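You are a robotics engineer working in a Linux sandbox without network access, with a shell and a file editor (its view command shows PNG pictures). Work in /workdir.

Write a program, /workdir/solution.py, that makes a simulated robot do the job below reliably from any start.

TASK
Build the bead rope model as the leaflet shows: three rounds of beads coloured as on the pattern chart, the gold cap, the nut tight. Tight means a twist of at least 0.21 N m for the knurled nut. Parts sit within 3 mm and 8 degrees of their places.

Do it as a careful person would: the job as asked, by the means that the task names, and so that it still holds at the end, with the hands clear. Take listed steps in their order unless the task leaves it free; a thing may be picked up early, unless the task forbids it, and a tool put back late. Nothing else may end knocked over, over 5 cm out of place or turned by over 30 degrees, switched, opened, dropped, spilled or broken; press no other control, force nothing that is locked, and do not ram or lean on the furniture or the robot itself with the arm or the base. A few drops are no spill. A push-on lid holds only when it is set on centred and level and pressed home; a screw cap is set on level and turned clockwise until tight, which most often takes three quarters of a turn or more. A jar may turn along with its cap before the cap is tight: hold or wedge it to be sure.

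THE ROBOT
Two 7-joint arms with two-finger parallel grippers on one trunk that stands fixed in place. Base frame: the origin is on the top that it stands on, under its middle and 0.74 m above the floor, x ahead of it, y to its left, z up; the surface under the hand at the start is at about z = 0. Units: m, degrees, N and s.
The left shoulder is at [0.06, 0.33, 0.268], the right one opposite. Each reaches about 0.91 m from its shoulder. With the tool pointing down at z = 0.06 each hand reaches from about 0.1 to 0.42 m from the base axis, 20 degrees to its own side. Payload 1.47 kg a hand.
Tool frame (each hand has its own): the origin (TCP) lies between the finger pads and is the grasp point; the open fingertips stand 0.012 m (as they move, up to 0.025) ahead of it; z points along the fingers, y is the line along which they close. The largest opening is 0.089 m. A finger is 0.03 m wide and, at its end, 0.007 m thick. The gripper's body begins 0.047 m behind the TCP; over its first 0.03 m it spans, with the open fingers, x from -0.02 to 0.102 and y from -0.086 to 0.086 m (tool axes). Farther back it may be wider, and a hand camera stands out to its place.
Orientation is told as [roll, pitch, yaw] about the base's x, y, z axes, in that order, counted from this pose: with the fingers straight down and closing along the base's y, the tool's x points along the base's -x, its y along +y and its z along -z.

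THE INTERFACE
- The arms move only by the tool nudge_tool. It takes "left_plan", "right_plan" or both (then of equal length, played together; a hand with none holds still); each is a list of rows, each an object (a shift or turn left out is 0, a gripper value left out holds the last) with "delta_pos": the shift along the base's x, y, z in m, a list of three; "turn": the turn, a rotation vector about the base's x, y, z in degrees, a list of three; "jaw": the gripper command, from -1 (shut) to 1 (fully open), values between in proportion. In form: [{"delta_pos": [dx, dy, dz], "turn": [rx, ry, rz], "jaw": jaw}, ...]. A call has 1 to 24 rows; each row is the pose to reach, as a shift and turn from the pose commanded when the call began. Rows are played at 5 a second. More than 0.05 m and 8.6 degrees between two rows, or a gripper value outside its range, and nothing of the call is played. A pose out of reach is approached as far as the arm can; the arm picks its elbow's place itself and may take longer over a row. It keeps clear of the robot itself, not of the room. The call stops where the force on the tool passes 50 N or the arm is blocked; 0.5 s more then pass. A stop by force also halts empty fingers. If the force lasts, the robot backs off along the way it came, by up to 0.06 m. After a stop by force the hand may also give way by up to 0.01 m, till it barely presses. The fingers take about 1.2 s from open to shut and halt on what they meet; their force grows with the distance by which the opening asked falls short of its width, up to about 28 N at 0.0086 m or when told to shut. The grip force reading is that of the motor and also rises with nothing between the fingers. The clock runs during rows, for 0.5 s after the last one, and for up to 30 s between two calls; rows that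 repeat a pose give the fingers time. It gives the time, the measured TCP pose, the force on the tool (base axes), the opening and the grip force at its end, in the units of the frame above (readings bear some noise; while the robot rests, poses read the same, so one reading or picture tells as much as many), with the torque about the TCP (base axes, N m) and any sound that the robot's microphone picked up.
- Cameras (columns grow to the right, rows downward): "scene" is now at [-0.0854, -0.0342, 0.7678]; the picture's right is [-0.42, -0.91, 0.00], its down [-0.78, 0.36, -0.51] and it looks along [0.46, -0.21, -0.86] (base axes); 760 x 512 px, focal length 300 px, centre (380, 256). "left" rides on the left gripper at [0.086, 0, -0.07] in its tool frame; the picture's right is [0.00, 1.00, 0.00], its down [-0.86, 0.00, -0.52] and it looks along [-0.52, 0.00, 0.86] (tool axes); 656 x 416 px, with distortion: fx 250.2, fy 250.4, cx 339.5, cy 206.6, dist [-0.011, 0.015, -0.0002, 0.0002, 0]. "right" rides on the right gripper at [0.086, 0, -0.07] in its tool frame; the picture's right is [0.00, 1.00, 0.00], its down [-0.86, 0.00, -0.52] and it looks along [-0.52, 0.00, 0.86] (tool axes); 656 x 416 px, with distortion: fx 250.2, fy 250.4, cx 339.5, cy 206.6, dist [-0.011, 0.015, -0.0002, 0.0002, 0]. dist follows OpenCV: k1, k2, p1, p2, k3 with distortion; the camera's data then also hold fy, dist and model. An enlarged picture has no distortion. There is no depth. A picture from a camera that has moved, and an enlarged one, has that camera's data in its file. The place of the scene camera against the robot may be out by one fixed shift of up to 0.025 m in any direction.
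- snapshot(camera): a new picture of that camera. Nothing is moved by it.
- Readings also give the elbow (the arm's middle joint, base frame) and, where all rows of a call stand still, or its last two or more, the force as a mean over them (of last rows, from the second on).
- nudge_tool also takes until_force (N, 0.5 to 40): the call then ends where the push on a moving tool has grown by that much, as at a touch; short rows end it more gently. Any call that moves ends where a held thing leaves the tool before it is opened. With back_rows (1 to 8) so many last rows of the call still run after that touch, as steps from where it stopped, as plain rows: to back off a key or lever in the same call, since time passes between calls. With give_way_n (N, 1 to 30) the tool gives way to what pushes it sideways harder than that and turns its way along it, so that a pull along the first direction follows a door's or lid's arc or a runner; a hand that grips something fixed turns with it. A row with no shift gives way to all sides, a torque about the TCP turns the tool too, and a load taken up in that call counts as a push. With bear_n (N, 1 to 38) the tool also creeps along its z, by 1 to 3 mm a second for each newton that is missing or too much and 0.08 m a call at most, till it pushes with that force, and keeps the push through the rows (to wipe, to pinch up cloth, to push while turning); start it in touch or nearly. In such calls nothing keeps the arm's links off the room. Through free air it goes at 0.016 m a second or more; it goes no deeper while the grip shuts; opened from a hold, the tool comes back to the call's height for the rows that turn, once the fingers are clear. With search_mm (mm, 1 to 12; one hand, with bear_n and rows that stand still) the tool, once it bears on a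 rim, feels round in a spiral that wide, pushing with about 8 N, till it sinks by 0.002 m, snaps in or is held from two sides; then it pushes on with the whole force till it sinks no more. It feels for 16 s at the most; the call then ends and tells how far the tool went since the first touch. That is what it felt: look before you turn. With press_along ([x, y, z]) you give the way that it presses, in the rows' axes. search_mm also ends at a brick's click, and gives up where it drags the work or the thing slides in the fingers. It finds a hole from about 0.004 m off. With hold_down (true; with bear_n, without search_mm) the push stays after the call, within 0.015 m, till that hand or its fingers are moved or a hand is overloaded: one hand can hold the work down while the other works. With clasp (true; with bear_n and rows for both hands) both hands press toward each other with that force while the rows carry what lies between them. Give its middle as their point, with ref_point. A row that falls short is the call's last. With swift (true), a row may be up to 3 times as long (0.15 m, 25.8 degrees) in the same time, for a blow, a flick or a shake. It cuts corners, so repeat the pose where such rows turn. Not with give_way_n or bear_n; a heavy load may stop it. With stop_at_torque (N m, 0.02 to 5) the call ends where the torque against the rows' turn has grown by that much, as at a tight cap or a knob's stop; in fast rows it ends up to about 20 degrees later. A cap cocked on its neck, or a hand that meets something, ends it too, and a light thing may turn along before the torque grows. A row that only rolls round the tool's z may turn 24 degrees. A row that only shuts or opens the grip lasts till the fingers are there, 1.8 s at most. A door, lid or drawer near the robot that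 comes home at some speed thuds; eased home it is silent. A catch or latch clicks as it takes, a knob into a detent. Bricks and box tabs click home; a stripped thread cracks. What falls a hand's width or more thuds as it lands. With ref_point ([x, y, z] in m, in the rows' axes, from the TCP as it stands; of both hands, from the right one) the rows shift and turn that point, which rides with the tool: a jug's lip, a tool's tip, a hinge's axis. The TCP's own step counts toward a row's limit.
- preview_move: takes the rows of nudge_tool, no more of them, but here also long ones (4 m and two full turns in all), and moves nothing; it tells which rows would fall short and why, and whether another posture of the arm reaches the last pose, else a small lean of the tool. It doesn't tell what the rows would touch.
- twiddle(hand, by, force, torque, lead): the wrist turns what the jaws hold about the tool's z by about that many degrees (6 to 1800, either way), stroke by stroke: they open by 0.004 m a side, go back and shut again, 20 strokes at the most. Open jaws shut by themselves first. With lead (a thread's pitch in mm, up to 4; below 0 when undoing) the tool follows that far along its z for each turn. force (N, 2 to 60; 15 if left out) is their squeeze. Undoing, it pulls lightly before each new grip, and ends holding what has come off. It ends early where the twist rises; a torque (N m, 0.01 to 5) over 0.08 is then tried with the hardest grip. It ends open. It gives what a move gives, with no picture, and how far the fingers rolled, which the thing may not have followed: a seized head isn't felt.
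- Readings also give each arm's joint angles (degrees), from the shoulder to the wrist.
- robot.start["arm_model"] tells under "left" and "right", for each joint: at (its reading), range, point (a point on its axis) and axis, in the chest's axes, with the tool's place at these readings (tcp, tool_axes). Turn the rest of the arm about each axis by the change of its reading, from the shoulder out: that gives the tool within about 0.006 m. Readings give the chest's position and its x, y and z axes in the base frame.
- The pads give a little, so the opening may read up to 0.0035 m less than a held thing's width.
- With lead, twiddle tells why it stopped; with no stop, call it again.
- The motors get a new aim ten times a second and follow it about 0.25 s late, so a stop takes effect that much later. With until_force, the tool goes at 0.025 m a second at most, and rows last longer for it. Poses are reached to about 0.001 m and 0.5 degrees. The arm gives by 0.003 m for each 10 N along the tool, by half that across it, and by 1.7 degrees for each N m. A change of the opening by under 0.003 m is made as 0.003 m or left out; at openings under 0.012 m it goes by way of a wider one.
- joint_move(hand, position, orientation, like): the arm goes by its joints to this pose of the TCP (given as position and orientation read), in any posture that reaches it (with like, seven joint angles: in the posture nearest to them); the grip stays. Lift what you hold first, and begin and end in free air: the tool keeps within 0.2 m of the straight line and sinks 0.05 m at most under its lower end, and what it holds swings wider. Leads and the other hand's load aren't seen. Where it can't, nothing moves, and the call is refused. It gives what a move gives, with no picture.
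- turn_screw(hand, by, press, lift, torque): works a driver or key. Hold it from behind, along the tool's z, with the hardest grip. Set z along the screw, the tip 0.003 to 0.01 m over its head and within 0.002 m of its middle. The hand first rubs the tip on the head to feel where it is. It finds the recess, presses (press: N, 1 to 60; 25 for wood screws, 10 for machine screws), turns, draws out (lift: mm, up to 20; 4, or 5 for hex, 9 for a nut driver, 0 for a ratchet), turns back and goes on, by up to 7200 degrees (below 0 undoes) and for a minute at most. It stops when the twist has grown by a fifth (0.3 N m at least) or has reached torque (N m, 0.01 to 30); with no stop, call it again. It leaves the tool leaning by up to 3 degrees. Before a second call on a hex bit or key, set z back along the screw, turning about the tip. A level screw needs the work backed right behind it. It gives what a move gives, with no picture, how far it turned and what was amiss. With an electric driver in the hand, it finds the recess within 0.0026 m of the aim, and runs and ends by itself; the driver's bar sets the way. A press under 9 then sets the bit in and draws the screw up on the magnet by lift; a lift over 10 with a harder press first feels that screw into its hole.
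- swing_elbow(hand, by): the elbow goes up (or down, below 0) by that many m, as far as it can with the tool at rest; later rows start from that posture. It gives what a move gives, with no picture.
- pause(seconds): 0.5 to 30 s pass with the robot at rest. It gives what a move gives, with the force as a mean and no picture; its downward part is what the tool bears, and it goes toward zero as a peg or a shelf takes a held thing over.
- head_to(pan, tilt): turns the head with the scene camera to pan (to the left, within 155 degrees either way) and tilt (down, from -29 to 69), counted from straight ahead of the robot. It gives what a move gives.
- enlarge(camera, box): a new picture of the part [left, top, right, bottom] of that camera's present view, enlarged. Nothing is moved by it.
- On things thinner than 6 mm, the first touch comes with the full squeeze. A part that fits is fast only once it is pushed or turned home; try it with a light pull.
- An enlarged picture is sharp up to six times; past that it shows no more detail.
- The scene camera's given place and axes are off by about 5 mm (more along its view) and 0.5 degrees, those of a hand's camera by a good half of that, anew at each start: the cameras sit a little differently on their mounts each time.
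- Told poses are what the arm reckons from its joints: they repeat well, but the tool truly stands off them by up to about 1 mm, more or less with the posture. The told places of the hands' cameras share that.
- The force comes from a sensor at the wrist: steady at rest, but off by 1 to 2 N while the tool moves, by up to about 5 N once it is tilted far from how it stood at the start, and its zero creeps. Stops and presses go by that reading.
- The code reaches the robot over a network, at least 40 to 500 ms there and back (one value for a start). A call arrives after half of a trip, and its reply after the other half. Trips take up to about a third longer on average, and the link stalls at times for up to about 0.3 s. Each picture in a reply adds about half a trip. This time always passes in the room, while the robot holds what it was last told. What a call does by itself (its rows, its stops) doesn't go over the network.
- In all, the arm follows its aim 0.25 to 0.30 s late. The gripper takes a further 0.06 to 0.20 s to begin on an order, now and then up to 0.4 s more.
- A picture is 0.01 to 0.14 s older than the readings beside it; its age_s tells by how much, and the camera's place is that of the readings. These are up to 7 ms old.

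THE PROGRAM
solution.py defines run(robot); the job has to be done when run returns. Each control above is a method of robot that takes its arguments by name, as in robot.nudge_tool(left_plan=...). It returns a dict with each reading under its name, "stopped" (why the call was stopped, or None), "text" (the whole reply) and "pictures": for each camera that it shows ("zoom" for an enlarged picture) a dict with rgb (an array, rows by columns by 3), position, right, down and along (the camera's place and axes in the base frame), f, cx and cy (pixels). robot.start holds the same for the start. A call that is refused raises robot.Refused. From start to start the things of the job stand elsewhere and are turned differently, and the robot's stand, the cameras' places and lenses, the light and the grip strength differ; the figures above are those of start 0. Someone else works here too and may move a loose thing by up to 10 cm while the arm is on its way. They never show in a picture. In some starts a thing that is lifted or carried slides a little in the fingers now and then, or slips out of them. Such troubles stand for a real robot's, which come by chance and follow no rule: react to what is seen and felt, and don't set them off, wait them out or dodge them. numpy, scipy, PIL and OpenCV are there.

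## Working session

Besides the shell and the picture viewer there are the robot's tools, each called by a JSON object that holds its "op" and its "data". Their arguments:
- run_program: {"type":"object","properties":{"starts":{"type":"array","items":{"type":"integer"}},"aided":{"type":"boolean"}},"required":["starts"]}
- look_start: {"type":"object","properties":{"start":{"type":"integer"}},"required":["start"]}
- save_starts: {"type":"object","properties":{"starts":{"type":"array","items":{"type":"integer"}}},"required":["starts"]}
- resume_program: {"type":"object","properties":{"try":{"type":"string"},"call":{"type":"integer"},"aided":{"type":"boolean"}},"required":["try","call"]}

Start 0 reads:
time_s: 0.0
left_position: [0.4561, -0.0792, 0.2558]
left_orientation: [-0.1, 0.0, 0.0]
left_wrist_force: [0.0, 0.0, 0.0]
left_ft_torque: [0.0, 0.0, 0.0]
left_gripper_width: 0.0889
left_finger_force: 0.1
left_joint angles: [39.0, 18.7, 8.3, 88.5, -2.7, 72.9, -132.3]
left_elbow: [0.1661, 0.234, 0.5289]
right_position: [0.4036, -0.4865, 0.3127]
right_orientation: [0.0, 0.0, 0.0]
right_wrist_force: [0.0, 0.0, 0.0]
right_ft_torque: [0.0, 0.0, 0.0]
right_gripper_width: 0.0889
right_finger_force: 0.1
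right_joint angles: [-61.2, -23.5, 30.3, 122.5, 11.8, 78.3, 144.5]
right_elbow: [0.047, -0.2511, 0.5549]
chest position: [-0.0, 0.0001, 0.2682]
chest axes: [[1.0, 0.0, 0.0], [0.0, 1.0, 0.0], [0.0, 0.0, 1.0]]
head pan, tilt: [-24.6, 59.3]
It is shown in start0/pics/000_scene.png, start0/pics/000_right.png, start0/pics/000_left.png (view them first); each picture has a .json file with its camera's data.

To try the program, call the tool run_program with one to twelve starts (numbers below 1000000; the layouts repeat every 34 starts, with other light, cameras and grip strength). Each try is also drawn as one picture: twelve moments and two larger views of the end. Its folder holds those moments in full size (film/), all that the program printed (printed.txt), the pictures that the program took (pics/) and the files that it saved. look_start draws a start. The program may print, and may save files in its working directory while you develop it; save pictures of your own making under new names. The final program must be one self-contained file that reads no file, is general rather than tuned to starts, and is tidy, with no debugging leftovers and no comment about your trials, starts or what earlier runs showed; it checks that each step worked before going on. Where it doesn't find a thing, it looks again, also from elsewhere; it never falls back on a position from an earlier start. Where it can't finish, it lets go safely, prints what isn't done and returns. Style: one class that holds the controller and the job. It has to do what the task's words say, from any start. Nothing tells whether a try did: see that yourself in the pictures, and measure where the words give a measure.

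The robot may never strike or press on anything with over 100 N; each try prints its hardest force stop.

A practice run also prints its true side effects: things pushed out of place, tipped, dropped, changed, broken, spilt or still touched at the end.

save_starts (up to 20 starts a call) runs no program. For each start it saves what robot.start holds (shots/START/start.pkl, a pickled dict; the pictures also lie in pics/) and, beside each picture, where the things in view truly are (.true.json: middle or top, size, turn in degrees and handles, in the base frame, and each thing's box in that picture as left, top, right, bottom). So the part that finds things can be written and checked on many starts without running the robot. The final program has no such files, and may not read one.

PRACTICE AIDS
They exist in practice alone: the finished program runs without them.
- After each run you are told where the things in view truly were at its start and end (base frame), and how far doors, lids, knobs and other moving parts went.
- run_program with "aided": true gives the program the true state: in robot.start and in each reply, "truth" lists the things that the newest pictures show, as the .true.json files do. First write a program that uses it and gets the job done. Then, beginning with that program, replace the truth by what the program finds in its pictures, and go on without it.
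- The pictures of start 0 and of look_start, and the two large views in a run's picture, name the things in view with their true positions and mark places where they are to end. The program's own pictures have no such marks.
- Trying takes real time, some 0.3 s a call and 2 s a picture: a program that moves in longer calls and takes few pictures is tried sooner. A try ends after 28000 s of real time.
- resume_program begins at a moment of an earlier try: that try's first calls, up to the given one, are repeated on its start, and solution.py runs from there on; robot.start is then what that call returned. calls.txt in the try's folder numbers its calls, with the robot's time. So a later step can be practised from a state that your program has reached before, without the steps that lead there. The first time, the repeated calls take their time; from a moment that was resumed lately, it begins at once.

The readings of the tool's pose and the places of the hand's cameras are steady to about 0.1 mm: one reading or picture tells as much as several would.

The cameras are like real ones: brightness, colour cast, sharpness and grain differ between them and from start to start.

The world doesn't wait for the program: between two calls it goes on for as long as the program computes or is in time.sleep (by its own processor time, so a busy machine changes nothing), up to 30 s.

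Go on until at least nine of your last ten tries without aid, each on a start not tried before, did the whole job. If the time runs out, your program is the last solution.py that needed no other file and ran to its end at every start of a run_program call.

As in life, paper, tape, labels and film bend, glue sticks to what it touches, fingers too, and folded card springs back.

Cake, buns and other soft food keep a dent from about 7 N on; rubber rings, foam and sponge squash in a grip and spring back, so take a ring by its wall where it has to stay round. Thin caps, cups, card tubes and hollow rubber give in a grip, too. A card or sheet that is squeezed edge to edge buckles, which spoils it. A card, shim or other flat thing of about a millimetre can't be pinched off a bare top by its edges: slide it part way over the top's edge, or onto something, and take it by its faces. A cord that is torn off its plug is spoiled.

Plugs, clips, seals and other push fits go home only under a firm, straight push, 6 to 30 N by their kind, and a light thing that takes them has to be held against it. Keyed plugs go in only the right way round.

```bash
cd /workdir; ls -laR . | head -50; cat start0/pics/*.json; nproc; free -g; python3 -c "import numpy, scipy, cv2, PIL; print(numpy.__version__, scipy.__version__, cv2.__version__, PIL.__version__)"
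```

```text
.:
total 16
drwxr-xr-x  4 agent agent 4096 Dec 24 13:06 .
drwxr-xr-x 22 root  root  4096 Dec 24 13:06 ..
drwxr-xr-x  2 agent agent 4096 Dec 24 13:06 pics
drwxr-xr-x  3 agent agent 4096 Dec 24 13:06 start0

./pics:
total 8
drwxr-xr-x 2 agent agent 4096 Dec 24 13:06 .
drwxr-xr-x 4 agent agent 4096 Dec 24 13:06 ..

./start0:
total 12
drwxr-xr-x 3 agent agent 4096 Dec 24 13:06 .
drwxr-xr-x 4 agent agent 4096 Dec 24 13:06 ..
drwxr-xr-x 2 agent agent 4096 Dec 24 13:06 pics

./start0/pics:
total 1320
drwxr-xr-x 2 agent agent   4096 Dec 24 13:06 .
drwxr-xr-x 3 agent agent   4096 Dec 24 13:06 ..
-rw-r--r-- 1 agent agent    275 Jan  1  1970 000_left.json
-rw-r--r-- 1 agent agent 373391 Jan  1  1970 000_left.png
-rw-r--r-- 1 agent agent    270 Jan  1  1970 000_right.json
-rw-r--r-- 1 agent agent 401536 Jan  1  1970 000_right.png
-rw-r--r-- 1 agent agent    197 Jan  1  1970 000_scene.json
-rw-r--r-- 1 agent agent 548382 Jan  1  1970 000_scene.png
{"position": [0.3701, -0.0782, 0.3258], "right": [-0.0004, 1.0, -0.0003], "down": [0.8558, 0.0006, 0.5174], "along": [0.5174, -0.0001, -0.8558], "f": 250.2, "cx": 339.5, "cy": 206.6, "fy": 250.4, "dist": [-0.011, 0.015, -0.0002, 0.0002, 0], "model": "radial", "age_s": 0.029}{"position": [0.3177, -0.4854, 0.3825], "right": [0.0005, 1.0, 0.0003], "down": [0.8561, -0.0007, 0.5169], "along": [0.5169, 0.0, -0.8561], "f": 250.2, "cx": 339.5, "cy": 206.6, "fy": 250.4, "dist": [-0.011, 0.015, -0.0002, 0.0002, 0], "model": "radial", "age_s": 0.025}{"position": [-0.0854, -0.0342, 0.7678], "right": [-0.4169, -0.909, 0.0], "down": [-0.7818, 0.3585, -0.5102], "along": [0.4638, -0.2127, -0.86], "f": 299.8, "cx": 380.0, "cy": 256.0, "age_s": 0.03}2
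               total        used        free      shared  buff/cache   available
Mem:               3           0           3           0           0           3
Swap:              0           0           0
2.3.5 1.16.1 4.12.0 12.3.0
```

View /workdir/start0/pics/000_scene.png

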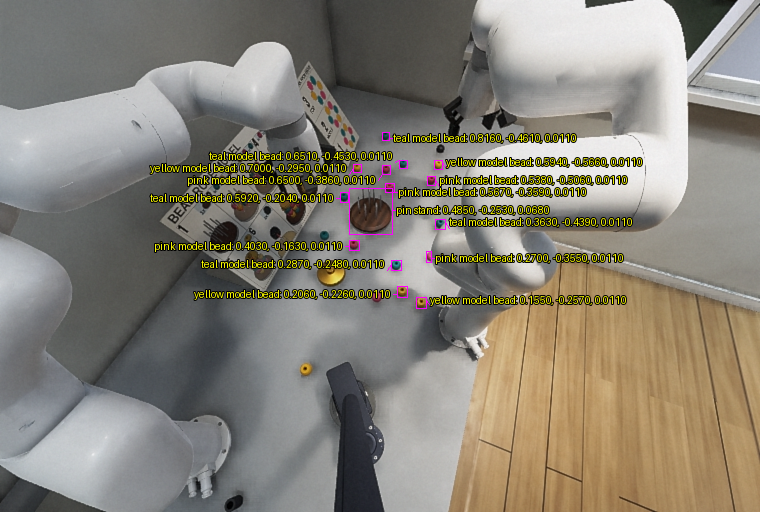

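View /workdir/start0/pics/000_right.png

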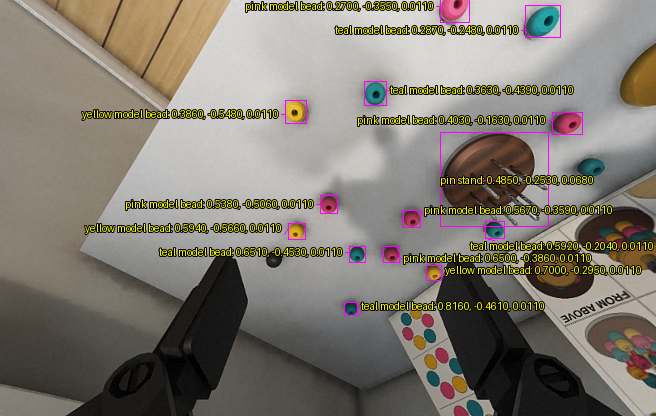

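View /workdir/start0/pics/000_left.png

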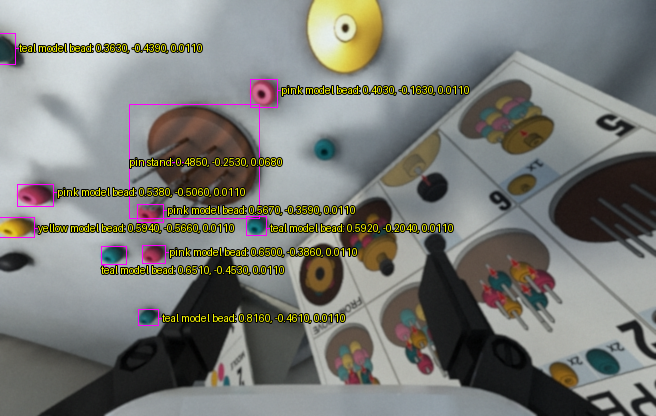

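{"op": "save_starts", "data": {"starts": [0,1,2,3,4,5,6,7,8,9,10,11,12,13,14,15,16,17,18,19]}}

```text
shots/0: start.pkl, pics/000_scene.true.json, pics/000_right.true.json, pics/000_left.true.json
shots/1: start.pkl, pics/000_scene.true.json, pics/000_right.true.json, pics/000_left.true.json
shots/2: start.pkl, pics/000_scene.true.json, pics/000_right.true.json, pics/000_left.true.json
shots/3: start.pkl, pics/000_scene.true.json, pics/000_right.true.json, pics/000_left.true.json
shots/4: start.pkl, pics/000_scene.true.json, pics/000_right.true.json, pics/000_left.true.json
shots/5: start.pkl, pics/000_scene.true.json, pics/000_right.true.json, pics/000_left.true.json
shots/6: start.pkl, pics/000_scene.true.json, pics/000_right.true.json, pics/000_left.true.json
shots/7: start.pkl, pics/000_scene.true.json, pics/000_right.true.json, pics/000_left.true.json
shots/8: start.pkl, pics/000_scene.true.json, pics/000_right.true.json, pics/000_left.true.json
shots/9: start.pkl, pics/000_scene.true.json, pics/000_right.true.json, pics/000_left.true.json
shots/10: start.pkl, pics/000_scene.true.json, pics/000_right.true.json, pics/000_left.true.json
shots/11: start.pkl, pics/000_scene.true.json, pics/000_right.true.json, pics/000_left.true.json
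shots/12: start.pkl, pics/000_scene.true.json, pics/000_right.true.json, pics/000_left.true.json
shots/13: start.pkl, pics/000_scene.true.json, pics/000_right.true.json, pics/000_left.true.json
shots/14: start.pkl, pics/000_scene.true.json, pics/000_right.true.json, pics/000_left.true.json
shots/15: start.pkl, pics/000_scene.true.json, pics/000_right.true.json, pics/000_left.true.json
shots/16: start.pkl, pics/000_scene.true.json, pics/000_right.true.json, pics/000_left.true.json
shots/17: start.pkl, pics/000_scene.true.json, pics/000_right.true.json, pics/000_left.true.json
shots/18: start.pkl, pics/000_scene.true.json, pics/000_right.true.json, pics/000_left.true.json
shots/19: start.pkl, pics/000_scene.true.json, pics/000_right.true.json, pics/000_left.true.json
```

{"op": "look_start", "data": {"start": 1}}

```text
time_s: 0.0
left_position: [0.3889, -0.045, 0.3124]
left_orientation: [0.0, 0.0, 0.0]
left_wrist_force: [0.0, 0.0, 0.0]
left_ft_torque: [0.0, 0.0, 0.0]
left_gripper_width: 0.089
left_finger_force: 0.0
left_joint angles: [44.6, 3.8, 4.3, 98.5, -0.3, 77.7, -131.0]
left_elbow: [0.1081, 0.277, 0.557]
right_position: [0.4408, -0.4943, 0.3452]
right_orientation: [0.0, 0.1, 0.0]
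right_wrist_force: [0.0, 0.0, 0.0]
right_ft_torque: [0.0, 0.0, 0.0]
right_gripper_width: 0.089
right_finger_force: 0.1
right_joint angles: [-80.8, -20.0, 47.8, 110.3, 14.7, 83.7, 143.5]
right_elbow: [0.088, -0.2581, 0.5551]
chest position: [-0.0, 0.0001, 0.2679]
chest axes: [[1.0, 0.0, 0.0], [0.0, 1.0, 0.0], [0.0, 0.0, 1.0]]
head pan, tilt: [-22.9, 61.0]
pictures: runs/002_start1/pics/000_scene.png, runs/002_start1/pics/000_right.png, runs/002_start1/pics/000_left.png
```

```bash
cd /workdir; ls shots/0/pics; cat shots/0/pics/000_scene.true.json; echo; python3 -c "
import pickle
d=pickle.load(open('shots/0/start.pkl','rb'))
for k,v in d.items():
    if k=='pictures':
        for c,p in v.items(): print(c,{a:(b if a!='rgb' else b.shape) for a,b in p.items()})
    else: print(k,':',v)
"
```

```text
000_left.json
000_left.png
000_left.true.json
000_right.json
000_right.png
000_right.true.json
000_scene.json
000_scene.png
000_scene.true.json
{"time_s": 0.0, "things": [{"name": "pin stand", "centre": [0.485, -0.253, 0.068], "size": [0.136, 0.136, 0.135], "yaw": 133.0, "tilt": 0, "foot_top_z": [0.0, 0.135], "box": [349, 188, 392, 234]}, {"name": "pink model bead", "centre": [0.567, -0.359, 0.011], "size": [0.029, 0.029, 0.022], "yaw": 110.0, "tilt": 0, "foot_top_z": [0.0, 0.022], "box": [385, 183, 394, 192]}, {"name": "yellow model bead", "centre": [0.594, -0.566, 0.011], "size": [0.029, 0.029, 0.022], "yaw": -127.0, "tilt": 0, "foot_top_z": [0.0, 0.022], "box": [434, 160, 442, 169]}, {"name": "teal model bead", "centre": [0.651, -0.453, 0.011], "size": [0.029, 0.029, 0.022], "yaw": 54.0, "tilt": 0, "foot_top_z": [0.0, 0.022], "box": [399, 160, 407, 168]}, {"name": "pink model bead", "centre": [0.403, -0.163, 0.011], "size": [0.029, 0.029, 0.022], "yaw": 133.0, "tilt": 0, "foot_top_z":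 [0.0, 0.022], "box": [349, 240, 359, 250]}, {"name": "yellow model bead", "centre": [0.206, -0.226, 0.011], "size": [0.029, 0.029, 0.022], "yaw": 107.0, "tilt": 0, "foot_top_z": [0.0, 0.022], "box": [397, 286, 407, 297]}, {"name": "teal model bead", "centre": [0.816, -0.461, 0.011], "size": [0.029, 0.029, 0.022], "yaw": -133.0, "tilt": 0, "foot_top_z": [0.0, 0.022], "box": [382, 132, 389, 140]}, {"name": "teal model bead", "centre": [0.592, -0.204, 0.011], "size": [0.029, 0.029, 0.022], "yaw": -47.0, "tilt": 0, "foot_top_z": [0.0, 0.022], "box": [340, 192, 348, 202]}, {"name": "pink model bead", "centre": [0.538, -0.506, 0.011], "size": [0.029, 0.029, 0.022], "yaw": 1.0, "tilt": 0, "foot_top_z": [0.0, 0.022], "box": [427, 176, 435, 185]}, {"name": "yellow model bead", "centre": [0.155, -0.257, 0.011], "size": [0.029, 0.029, 0.022], "yaw": -147.0, "tilt": 0, "foot_top_z": [0.0, 0.022], "box": [416, 297, 426, 308]}, {"name": "teal model bead", "centre": [0.363, -0.439, 0.011], "size": [0.029, 0.029, 0.022], "yaw": -64.0, "tilt": 0, "foot_top_z": [0.0, 0.022], "box": [435, 219, 445, 229]}, {"name": "pink model bead", "centre": [0.27, -0.355, 0.011], "size": [0.029, 0.029, 0.022], "yaw": -63.0, "tilt": 0, "foot_top_z": [0.0, 0.022], "box": [426, 251, 431, 262]}, {"name": "yellow model bead", "centre": [0.386, -0.548, 0.011], "size": [0.029, 0.029, 0.022], "yaw": 101.0, "tilt": 0, "foot_top_z": [0.0, 0.022]}, {"name": "yellow model bead", "centre": [0.7, -0.295, 0.011], "size": [0.029, 0.029, 0.022], "yaw": 128.0, "tilt": 0, "foot_top_z": [0.0, 0.022], "box": [353, 164, 361, 172]}, {"name": "teal model bead", "centre": [0.287, -0.248, 0.011], "size": [0.029, 0.029, 0.022], "yaw": 174.0, "tilt": 0, "foot_top_z": [0.0, 0.022], "box": [391, 260, 401, 270]}, {"name": "pink model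 bead", "centre": [0.65, -0.386, 0.011], "size": [0.029, 0.029, 0.022], "yaw": -137.0, "tilt": 0, "foot_top_z": [0.0, 0.022], "box": [382, 165, 390, 174]}]}
stopped : None
text : time_s: 0.0
left_position: [0.4561, -0.0792, 0.2558]
left_orientation: [-0.1, 0.0, 0.0]
left_wrist_force: [0.0, 0.0, 0.0]
left_ft_torque: [0.0, 0.0, 0.0]
left_gripper_width: 0.0889
left_finger_force: 0.1
left_joint angles: [39.0, 18.7, 8.3, 88.5, -2.7, 72.9, -132.3]
left_elbow: [0.1661, 0.234, 0.5289]
right_position: [0.4036, -0.4865, 0.3127]
right_orientation: [0.0, 0.0, 0.0]
right_wrist_force: [0.0, 0.0, 0.0]
right_ft_torque: [0.0, 0.0, 0.0]
right_gripper_width: 0.0889
right_finger_force: 0.1
right_joint angles: [-61.2, -23.5, 30.3, 122.5, 11.8, 78.3, 144.5]
right_elbow: [0.047, -0.2511, 0.5549]
chest position: [-0.0, 0.0001, 0.2682]
chest axes: [[1.0, 0.0, 0.0], [0.0, 1.0, 0.0], [0.0, 0.0, 1.0]]
head pan, tilt: [-24.6, 59.3]
time_s : 0.0
left_position : [0.4561, -0.0792, 0.2558]
left_orientation : [-0.1, 0.0, 0.0]
left_wrist_force : [0.0, 0.0, 0.0]
left_ft_torque : [0.0, 0.0, 0.0]
left_gripper_width : 0.0889
left_finger_force : 0.1
left_joint angles : [39.0, 18.7, 8.3, 88.5, -2.7, 72.9, -132.3]
left_elbow : [0.1661, 0.234, 0.5289]
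right_position : [0.4036, -0.4865, 0.3127]
right_orientation : [0.0, 0.0, 0.0]
right_wrist_force : [0.0, 0.0, 0.0]
right_ft_torque : [0.0, 0.0, 0.0]
right_gripper_width : 0.0889
right_finger_force : 0.1
right_joint angles : [-61.2, -23.5, 30.3, 122.5, 11.8, 78.3, 144.5]
right_elbow : [0.047, -0.2511, 0.5549]
chest position : [-0.0, 0.0001, 0.2682]
chest axes : [[1.0, 0.0, 0.0], [0.0, 1.0, 0.0], [0.0, 0.0, 1.0]]
head pan, tilt : [-24.6, 59.3]
scene {'position': array([-0.0854, -0.0342,  0.7678]), 'right': array([-0.4169, -0.909 ,  0.    ]), 'down': array([-0.7818,  0.3585, -0.5102]), 'along': array([ 0.4638, -0.2127, -0.86  ]), 'f': 299.8, 'cx': 380.0, 'cy': 256.0, 'age_s': 0.03, 'rgb': (512, 760, 3)}
right {'position': array([ 0.3177, -0.4854,  0.3825]), 'right': array([5.e-04, 1.e+00, 3.e-04]), 'down': array([ 8.561e-01, -7.000e-04,  5.169e-01]), 'along': array([ 0.5169,  0.    , -0.8561]), 'f': 250.2, 'cx': 339.5, 'cy': 206.6, 'fy': 250.4, 'dist': array([-0.011 ,  0.015 , -0.0002,  0.0002,  0.    ]), 'model': 'radial', 'age_s': 0.025, 'rgb': (416, 656, 3)}
left {'position': array([ 0.3701, -0.0782,  0.3258]), 'right': array([-4.e-04,  1.e+00, -3.e-04]), 'down': array([8.558e-01, 6.000e-04, 5.174e-01]), 'along': array([ 5.174e-01, -1.000e-04, -8.558e-01]), 'f': 250.2, 'cx': 339.5, 'cy': 206.6, 'fy': 250.4, 'dist': array([-0.011 ,  0.015 , -0.0002,  0.0002,  0.    ]), 'model': 'radial', 'age_s': 0.029, 'rgb': (416, 656, 3)}
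arm_model : {'left': {'at': [39.05, 18.71, 8.29, 88.53, -2.72, 72.9, -132.25], 'range': [[-175.0, 175.0], [-116.0, 118.0], [-175.0, 175.0], [-3.0, 181.0], [-175.0, 175.0], [-95.0, 178.0], [-175.0, 175.0]], 'point': [[0.06, 0.33, 0.0], [0.06, 0.33, 0.0], [0.133, 0.2708, 0.2776], [0.1664, 0.2339, 0.2609], [0.4048, -0.0226, 0.2345], [0.4048, -0.0226, 0.2345], [0.4559, -0.079, 0.1376]], 'axis': [[0.0, 0.0, -1.0], [0.6299, 0.7766, 0.0], [-0.2491, 0.202, -0.9472], [0.7295, 0.6825, -0.0463], [-0.6432, 0.7074, 0.293], [0.7397, 0.6729, -0.0008], [-0.0001, 0.0013, 1.0]], 'slides': [False, False, False, False, False, False, False], 'tcp': [0.4559, -0.0792, -0.0122], 'tool_axes': [[-1.0, -0.0007, -0.0001], [-0.0007, 1.0, -0.0013], [0.0001, -0.0013, -1.0]]}, 'right': {'at': [-61.22, -23.48, 30.26, 122.52, 11.8, 78.31, 144.52], 'range': [[-175.0, 175.0], [-116.0, 118.0], [-175.0, 175.0], [-3.0, 181.0], [-175.0, 175.0], [-95.0, 178.0], [-175.0, 175.0]], 'point': [[0.06, -0.33, 0.0], [0.06, -0.33, 0.0], [0.0038, -0.2277, 0.2688], [0.047, -0.2514, 0.2868], [0.3418, -0.4421, 0.2917], [0.3418, -0.4421, 0.2917], [0.4036, -0.4863, 0.1946]], 'axis': [[0.0, 0.0, 1.0], [0.8764, 0.4815, 0.0], [-0.1919, 0.3492, 0.9172], [0.5344, 0.821, -0.2008], [0.7972, -0.5686, -0.2028], [0.5805, 0.8142, -0.0005], [-0.0005, -0.0003, -1.0]], 'slides': [False, False, False, False, False, False, False], 'tcp': [0.4036, -0.4863, 0.0448], 'tool_axes': [[-1.0, 0.0001, 0.0005], [0.0001, 1.0, -0.0003], [-0.0005, -0.0003, -1.0]]}}
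```

View /workdir/runs/002_start1/pics/000_scene.png

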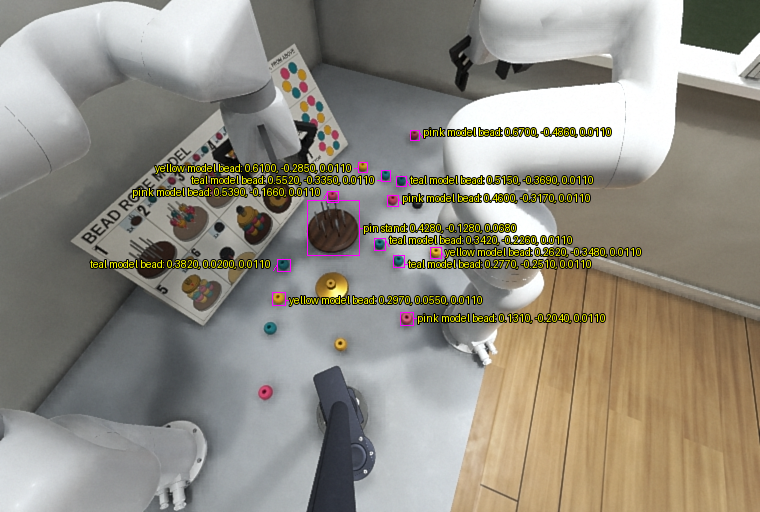

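```bash
cd /workdir; cat > solution.py <<'EOF'
import numpy as np
from PIL import Image
def run(robot):
    def save(r,name,cam):
        Image.fromarray(r['pictures'][cam]['rgb']).save(name+'.png')
    rows=[{"delta_pos":[-0.01*i,0.04*i,0.005*i]} for i in range(1,9)]
    r=robot.nudge_tool(left_plan=rows)
    print(r['text'])
    print(r.keys(), r['pictures'].keys())
    r=robot.snapshot(camera='scene'); save(r,'s0','scene')
    print(r['text'])
    for i,b in enumerate([[60,90,330,340],[70,180,200,280],[150,130,280,230],[200,100,330,200],[130,240,260,340],[200,180,330,280],[250,40,380,170],[290,180,380,270],[290,250,380,320]]):
        r=robot.enlarge(camera='scene',box=b); save(r,'z%d'%i,'zoom')
        print(r['text'],{k:(v if k!='rgb' else v.shape) for k,v in r['pictures']['zoom'].items()})
EOF
```

```text
(no output)
```

{"op": "run_program", "data": {"starts": [1], "aided": true}}

```text
start 1: the program ran to its end; ended at 6 s after 11 calls; force stops 0; side effects: none; picture: runs/003_start1/film.png
truly, at the start (base frame, m): pin stand middle [0.428, -0.128, 0.068], turned -47.0 degrees; pink model bead middle [0.346, -0.518, 0.011], turned 155.0 degrees; yellow model bead middle [0.61, -0.285, 0.011], turned -57.0 degrees; teal model bead middle [0.515, -0.369, 0.011], turned -50.0 degrees; pink model bead middle [0.131, -0.204, 0.011], turned -134.0 degrees; yellow model bead middle [0.297, 0.055, 0.011], turned 169.0 degrees; teal model bead middle [0.552, -0.335, 0.011], turned 162.0 degrees; teal model bead middle [0.342, -0.226, 0.011], turned -140.0 degrees; pink model bead middle [0.67, -0.486, 0.011], turned 1.0 degrees; yellow model bead middle [0.262, -0.348, 0.011], turned 21.0 degrees; teal model bead middle [0.277,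 -0.251, 0.011], turned -119.0 degrees; pink model bead middle [0.46, -0.317, 0.011], turned 5.0 degrees; yellow model bead middle [0.37, -0.461, 0.011], turned -176.0 degrees; yellow model bead middle [0.507, -0.524, 0.011], turned 31.0 degrees; teal model bead middle [0.382, 0.02, 0.011], turned -167.0 degrees; pink model bead middle [0.539, -0.166, 0.011], turned 167.0 degrees
truly, at the end (base frame, m): pin stand middle [0.428, -0.128, 0.068], turned -47.0 degrees; pink model bead middle [0.346, -0.518, 0.011], turned 155.0 degrees; yellow model bead middle [0.61, -0.285, 0.011], turned -57.0 degrees; teal model bead middle [0.515, -0.369, 0.011], turned -50.0 degrees; pink model bead middle [0.131, -0.204, 0.011], turned -134.0 degrees; yellow model bead middle [0.297, 0.055, 0.011], turned 169.0 degrees; teal model bead middle [0.552, -0.335, 0.011], turned 162.0 degrees; teal model bead middle [0.342, -0.226, 0.011], turned -140.0 degrees; pink model bead middle [0.67, -0.486, 0.011], turned 1.0 degrees; yellow model bead middle [0.262, -0.348, 0.011], turned 21.0 degrees; teal model bead middle [0.277, -0.251, 0.011], turned -119.0 degrees; pink model bead middle [0.46, -0.317, 0.011], turned 5.0 degrees; yellow model bead middle [0.37, -0.461, 0.011], turned -176.0 degrees; yellow model bead middle [0.507, -0.524, 0.011], turned 31.0 degrees; teal model bead middle [0.382, 0.02, 0.011], turned -167.0 degrees; pink model bead middle [0.539, -0.166, 0.011], turned 167.0 degrees
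 'cy': 340.0, 'age_s': 0.047, 'rgb': (512, 760, 3)}
5.12 times; it has an f, cx and cy of its own {'position': array([-0.087 , -0.0309,  0.7655]), 'right': array([-0.3897, -0.921 ,  0.    ]), 'down': array([-0.8056,  0.3408, -0.4846]), 'along': array([ 0.4463, -0.1888, -0.8747]), 'f': 1760.5, 'cx': 1634.4, 'cy': 389.1, 'age_s': 0.042, 'rgb': (512, 760, 3)}
5.12 times; it has an f, cx and cy of its own {'position': array([-0.087 , -0.0309,  0.7655]), 'right': array([-0.3897, -0.921 ,  0.    ]), 'down': array([-0.8056,  0.3408, -0.4846]), 'along': array([ 0.4463, -0.1888, -0.8747]), 'f': 1760.5, 'cx': 1224.8, 'cy': 645.1, 'age_s': 0.051, 'rgb': (512, 760, 3)}
5.12 times; it has an f, cx and cy of its own {'position': array([-0.087 , -0.0309,  0.7655]), 'right': array([-0.3897, -0.921 ,  0.    ]), 'down': array([-0.8056,  0.3408, -0.4846]), 'along': array([ 0.4463, -0.1888, -0.8747]), 'f': 1760.5, 'cx': 968.8, 'cy': 798.7, 'age_s': 0.026, 'rgb': (512, 760, 3)}
5.12 times; it has an f, cx and cy of its own {'position': array([-0.087 , -0.0309,  0.7655]), 'right': array([-0.3897, -0.921 ,  0.    ]), 'down': array([-0.8056,  0.3408, -0.4846]), 'along': array([ 0.4463, -0.1888, -0.8747]), 'f': 1760.5, 'cx': 1327.2, 'cy': 81.9, 'age_s': 0.035, 'rgb': (512, 760, 3)}
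5.12 times; it has an f, cx and cy of its own {'position': array([-0.087 , -0.0309,  0.7655]), 'right': array([-0.3897, -0.921 ,  0.    ]), 'down': array([-0.8056,  0.3408, -0.4846]), 'along': array([ 0.4463, -0.1888, -0.8747]), 'f': 1760.5, 'cx': 968.8, 'cy': 389.1, 'age_s': 0.03, 'rgb': (512, 760, 3)}
3.94 times; it has an f, cx and cy of its own {'position': array([-0.087 , -0.0309,  0.7655]), 'right': array([-0.3897, -0.921 ,  0.    ]), 'down': array([-0.8056,  0.3408, -0.4846]), 'along': array([ 0.4463, -0.1888, -0.8747]), 'f': 1354.3, 'cx': 636.0, 'cy': 850.7, 'age_s': 0.052, 'rgb': (512, 760, 3)}
5.69 times; it has an f, cx and cy of its own {'position': array([-0.087 , -0.0309,  0.7655]), 'right': array([-0.3897, -0.921 ,  0.    ]), 'down': array([-0.8056,  0.3409, -0.4846]), 'along': array([ 0.4463, -0.1888, -0.8747]), 'f': 1956.1, 'cx': 636.0, 'cy': 432.4, 'age_s': 0.054, 'rgb': (512, 760, 3)}
7.31 times; it has an f, cx and cy of its own {'position': array([-0.087 , -0.0309,  0.7655]), 'right': array([-0.3897, -0.921 ,  0.    ]), 'down': array([-0.8056,  0.3408, -0.4846]), 'along': array([ 0.4463, -0.1888, -0.8747]), 'f': 2515.0, 'cx': 709.1, 'cy': 43.9, 'age_s': 0.043, 'rgb': (512, 760, 3)}
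```

```bash
cd /workdir; ls -R runs/003_start1; head -30 runs/003_start1/printed.txt; cat runs/003_start1/calls.txt
```

```text
runs/003_start1:
calls.txt
film
film.png
pics
printed.txt
s0.png
solution.py
z0.png
z1.png
z2.png
z3.png
z4.png
z5.png
z6.png
z7.png
z8.png

runs/003_start1/film:
00_0s.png
01_0s.png
02_0s.png
03_3s.png
04_3s.png
05_3s.png
06_3s.png
07_3s.png
08_3s.png
09_6s.png
10_6s.png
11_6s.png

runs/003_start1/pics:
000_left.json
000_left.png
000_right.json
000_right.png
000_scene.json
000_scene.png
002_scene.json
002_scene.png
003_zoom.json
003_zoom.png
004_zoom.json
004_zoom.png
005_zoom.json
005_zoom.png
006_zoom.json
006_zoom.png
007_zoom.json
007_zoom.png
008_zoom.json
008_zoom.png
009_zoom.json
009_zoom.png
010_zoom.json
010_zoom.png
011_zoom.json
011_zoom.png
time_s: 2.4
left_position: [0.3089, 0.2754, 0.3524]
left_orientation: [-0.1, 0.0, 0.0]
left_wrist_force: [0.0, -0.4, 0.0]
left_ft_torque: [0.07, -0.01, 0.0]
left_gripper_width: 0.089
left_finger_force: 0.0
left_joint angles: [33.2, -44.9, -12.7, 132.3, -8.8, 91.8, -156.1]
left_elbow: [-0.076, 0.433, 0.5121]
right_position: [0.4408, -0.4942, 0.3452]
right_orientation: [0.0, 0.1, 0.0]
right_wrist_force: [0.1, 0.1, 0.1]
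right_ft_torque: [-0.02, 0.01, 0.0]
right_gripper_width: 0.089
right_finger_force: 0.1
right_joint angles: [-80.8, -19.9, 47.8, 110.3, 14.7, 83.7, 143.5]
right_elbow: [0.088, -0.2581, 0.5551]
left joints allow a turn about the tool's z of: [110.0, -360.0]
chest position: [-0.0, 0.0001, 0.2679]
chest axes: [[1.0, 0.0001, 0.0], [-0.0001, 1.0, 0.0], [0.0, 0.0, 1.0]]
head pan, tilt: [-22.9, 61.0]
dict_keys(['stopped', 'text', 'time_s', 'left_position', 'left_orientation', 'left_wrist_force', 'left_ft_torque', 'left_gripper_width', 'left_finger_force', 'left_joint angles', 'left_elbow', 'right_position', 'right_orientation', 'right_wrist_force', 'right_ft_torque', 'right_gripper_width', 'right_finger_force', 'right_joint angles', 'right_elbow', "left joints allow a turn about the tool's z of", 'chest position', 'chest axes', 'head pan, tilt', 'truth', 'pictures']) dict_keys([])
taken
2.05 times; it has an f, cx and cy of its own {'position': array([-0.087 , -0.0309,  0.7655]), 'right': array([-0.3897, -0.921 ,  0.    ]), 'down': array([-0.8056,  0.3408, -0.4846]), 'along': array([ 0.4463, -0.1888, -0.8747]), 'f': 704.2, 'cx': 758.9, 'cy': 340.0, 'age_s': 0.047, 'rgb': (512, 760, 3)}
5.12 times; it has an f, cx and cy of its own {'position': array([-0.087 , -0.0309,  0.7655]), 'right': array([-0.3897, -0.921 ,  0.    ]), 'down': array([-0.8056,  0.3408, -0.4846]), 'along': array([ 0.4463, -0.1888, -0.8747]), 'f': 1760.5, 'cx': 1634.4, 'cy': 389.1, 'age_s': 0.042, 'rgb': (512, 760, 3)}
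5.12 times; it has an f, cx and cy of its own {'position': array([-0.087 , -0.0309,  0.7655]), 'right': array([-0.3897, -0.921 ,  0.    ]), 'down': array([-0.8056,  0.3408, -0.4846]), 'along': array([ 0.4463, -0.1888, -0.8747]), 'f': 1760.5, 'cx': 1224.8, 'cy': 645.1, 'age_s': 0.051, 'rgb': (512, 760, 3)}
5.12 times; it has an f, cx and cy of its own {'position': array([-0.087 , -0.0309,  0.7655]), 'right': array([-0.3897, -0.921 ,  0.    ]), 'down': array([-0.8056,  0.3408, -0.4846]), 'along': array([ 0.4463, -0.1888, -0.8747]), 'f': 1760.5, 'cx': 968.8, 'cy': 798.7, 'age_s': 0.026, 'rgb': (512, 760, 3)}
5.12 times; it has an f, cx and cy of its own {'position': array([-0.087 , -0.0309,  0.7655]), 'right': array([-0.3897, -0.921 ,  0.    ]), 'down': array([-0.8056,  0.3408, -0.4846]), 'along': array([ 0.4463, -0.1888, -0.8747]), 'f': 1760.5, 'cx': 1327.2, 'cy': 81.9, 'age_s': 0.035, 'rgb': (512, 760, 3)}
5.12 times; it has an f, cx and cy of its own {'position': array([-0.087 , -0.0309,  0.7655]), 'right': array([-0.3897, -0.921 ,  0.    ]), 'down': array([-0.8056,  0.3408, -0.4846]), 'along': array([ 0.4463, -0.1888, -0.8747]), 'f': 1760.5, 'cx': 968.8, 'cy': 389.1, 'age_s': 0.03, 'rgb': (512, 760, 3)}
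3.94 times; it has an f, cx and cy of its own {'position': array([-0.087 , -0.0309,  0.7655]), 'right': array([-0.3897, -0.921 ,  0.    ]), 'down': array([-0.8056,  0.3408, -0.4846]), 'along': array([ 0.4463, -0.1888, -0.8747]), 'f': 1354.3, 'cx': 636.0, 'cy': 850.7, 'age_s': 0.052, 'rgb': (512, 760, 3)}
1 2.4 s nudge_tool
2 2.5 s snapshot
3 2.9 s enlarge
4 3.4 s enlarge
5 3.8 s enlarge
6 4.2 s enlarge
7 4.6 s enlarge
8 5.0 s enlarge
9 5.4 s enlarge
10 5.8 s enlarge
11 6.2 s enlarge
```

View /workdir/runs/003_start1/film.png

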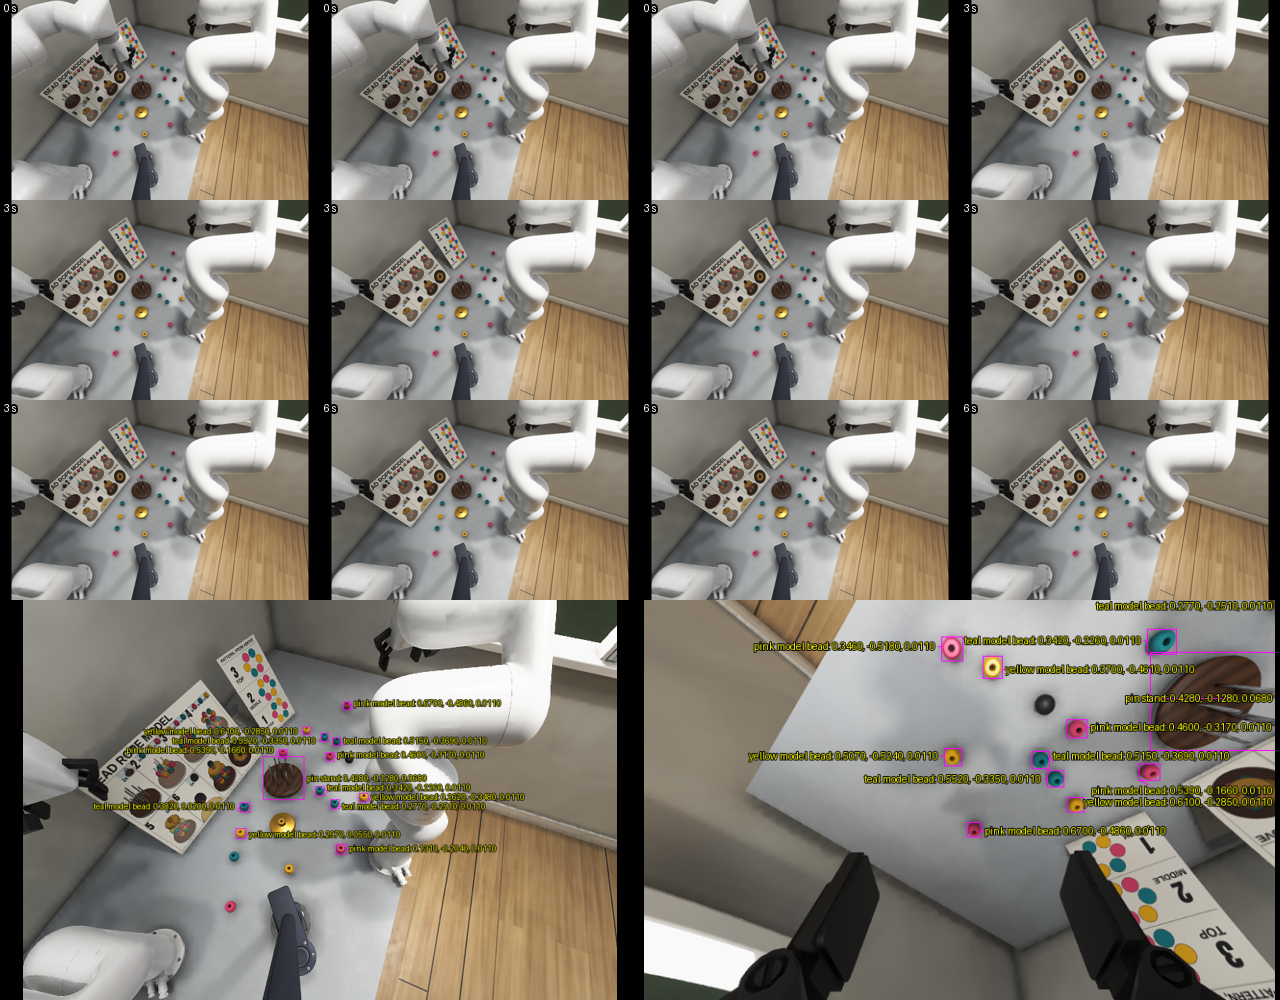

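View /workdir/runs/003_start1/z0.png

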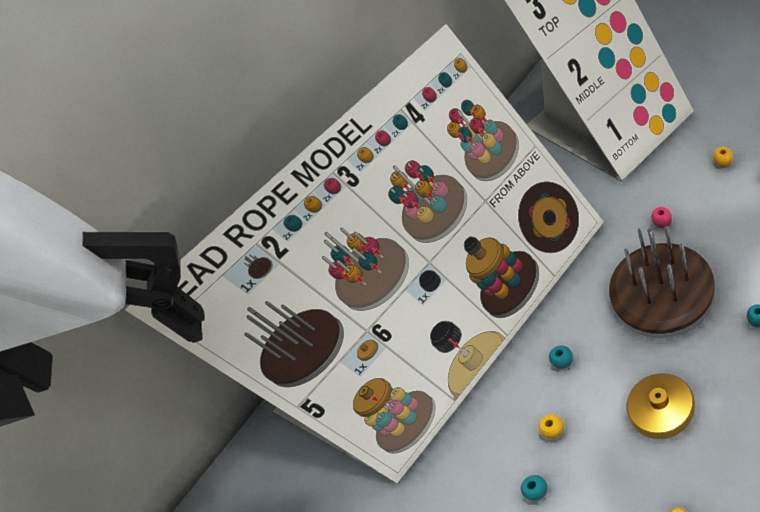

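```bash
cd /workdir; mkdir -p v; cat > mont.py <<'EOF'
import sys
from PIL import Image
def mont(files,out,cols=2,scale=1.0):
    ims=[Image.open(f).convert('RGB') if isinstance(f,str) else Image.fromarray(f) for f in files]
    ims=[i.resize((int(i.width*scale),int(i.height*scale)),Image.LANCZOS) for i in ims]
    w=max(i.width for i in ims);h=max(i.height for i in ims)
    rows=(len(ims)+cols-1)//cols
    M=Image.new('RGB',(w*cols,h*rows))
    for k,i in enumerate(ims): M.paste(i,((k%cols)*w,(k//cols)*h))
    M.save(out)
if __name__=='__main__':
    mont(sys.argv[4:],sys.argv[1],int(sys.argv[2]),float(sys.argv[3]))
EOF
cd runs/003_start1; python3 ../../mont.py ../../v/a.png 2 1 z2.png z3.png z4.png z5.png;  python3 ../../mont.py ../../v/b.png 2 1 z1.png z6.png z7.png z8.png
```

```text
(no output)
```

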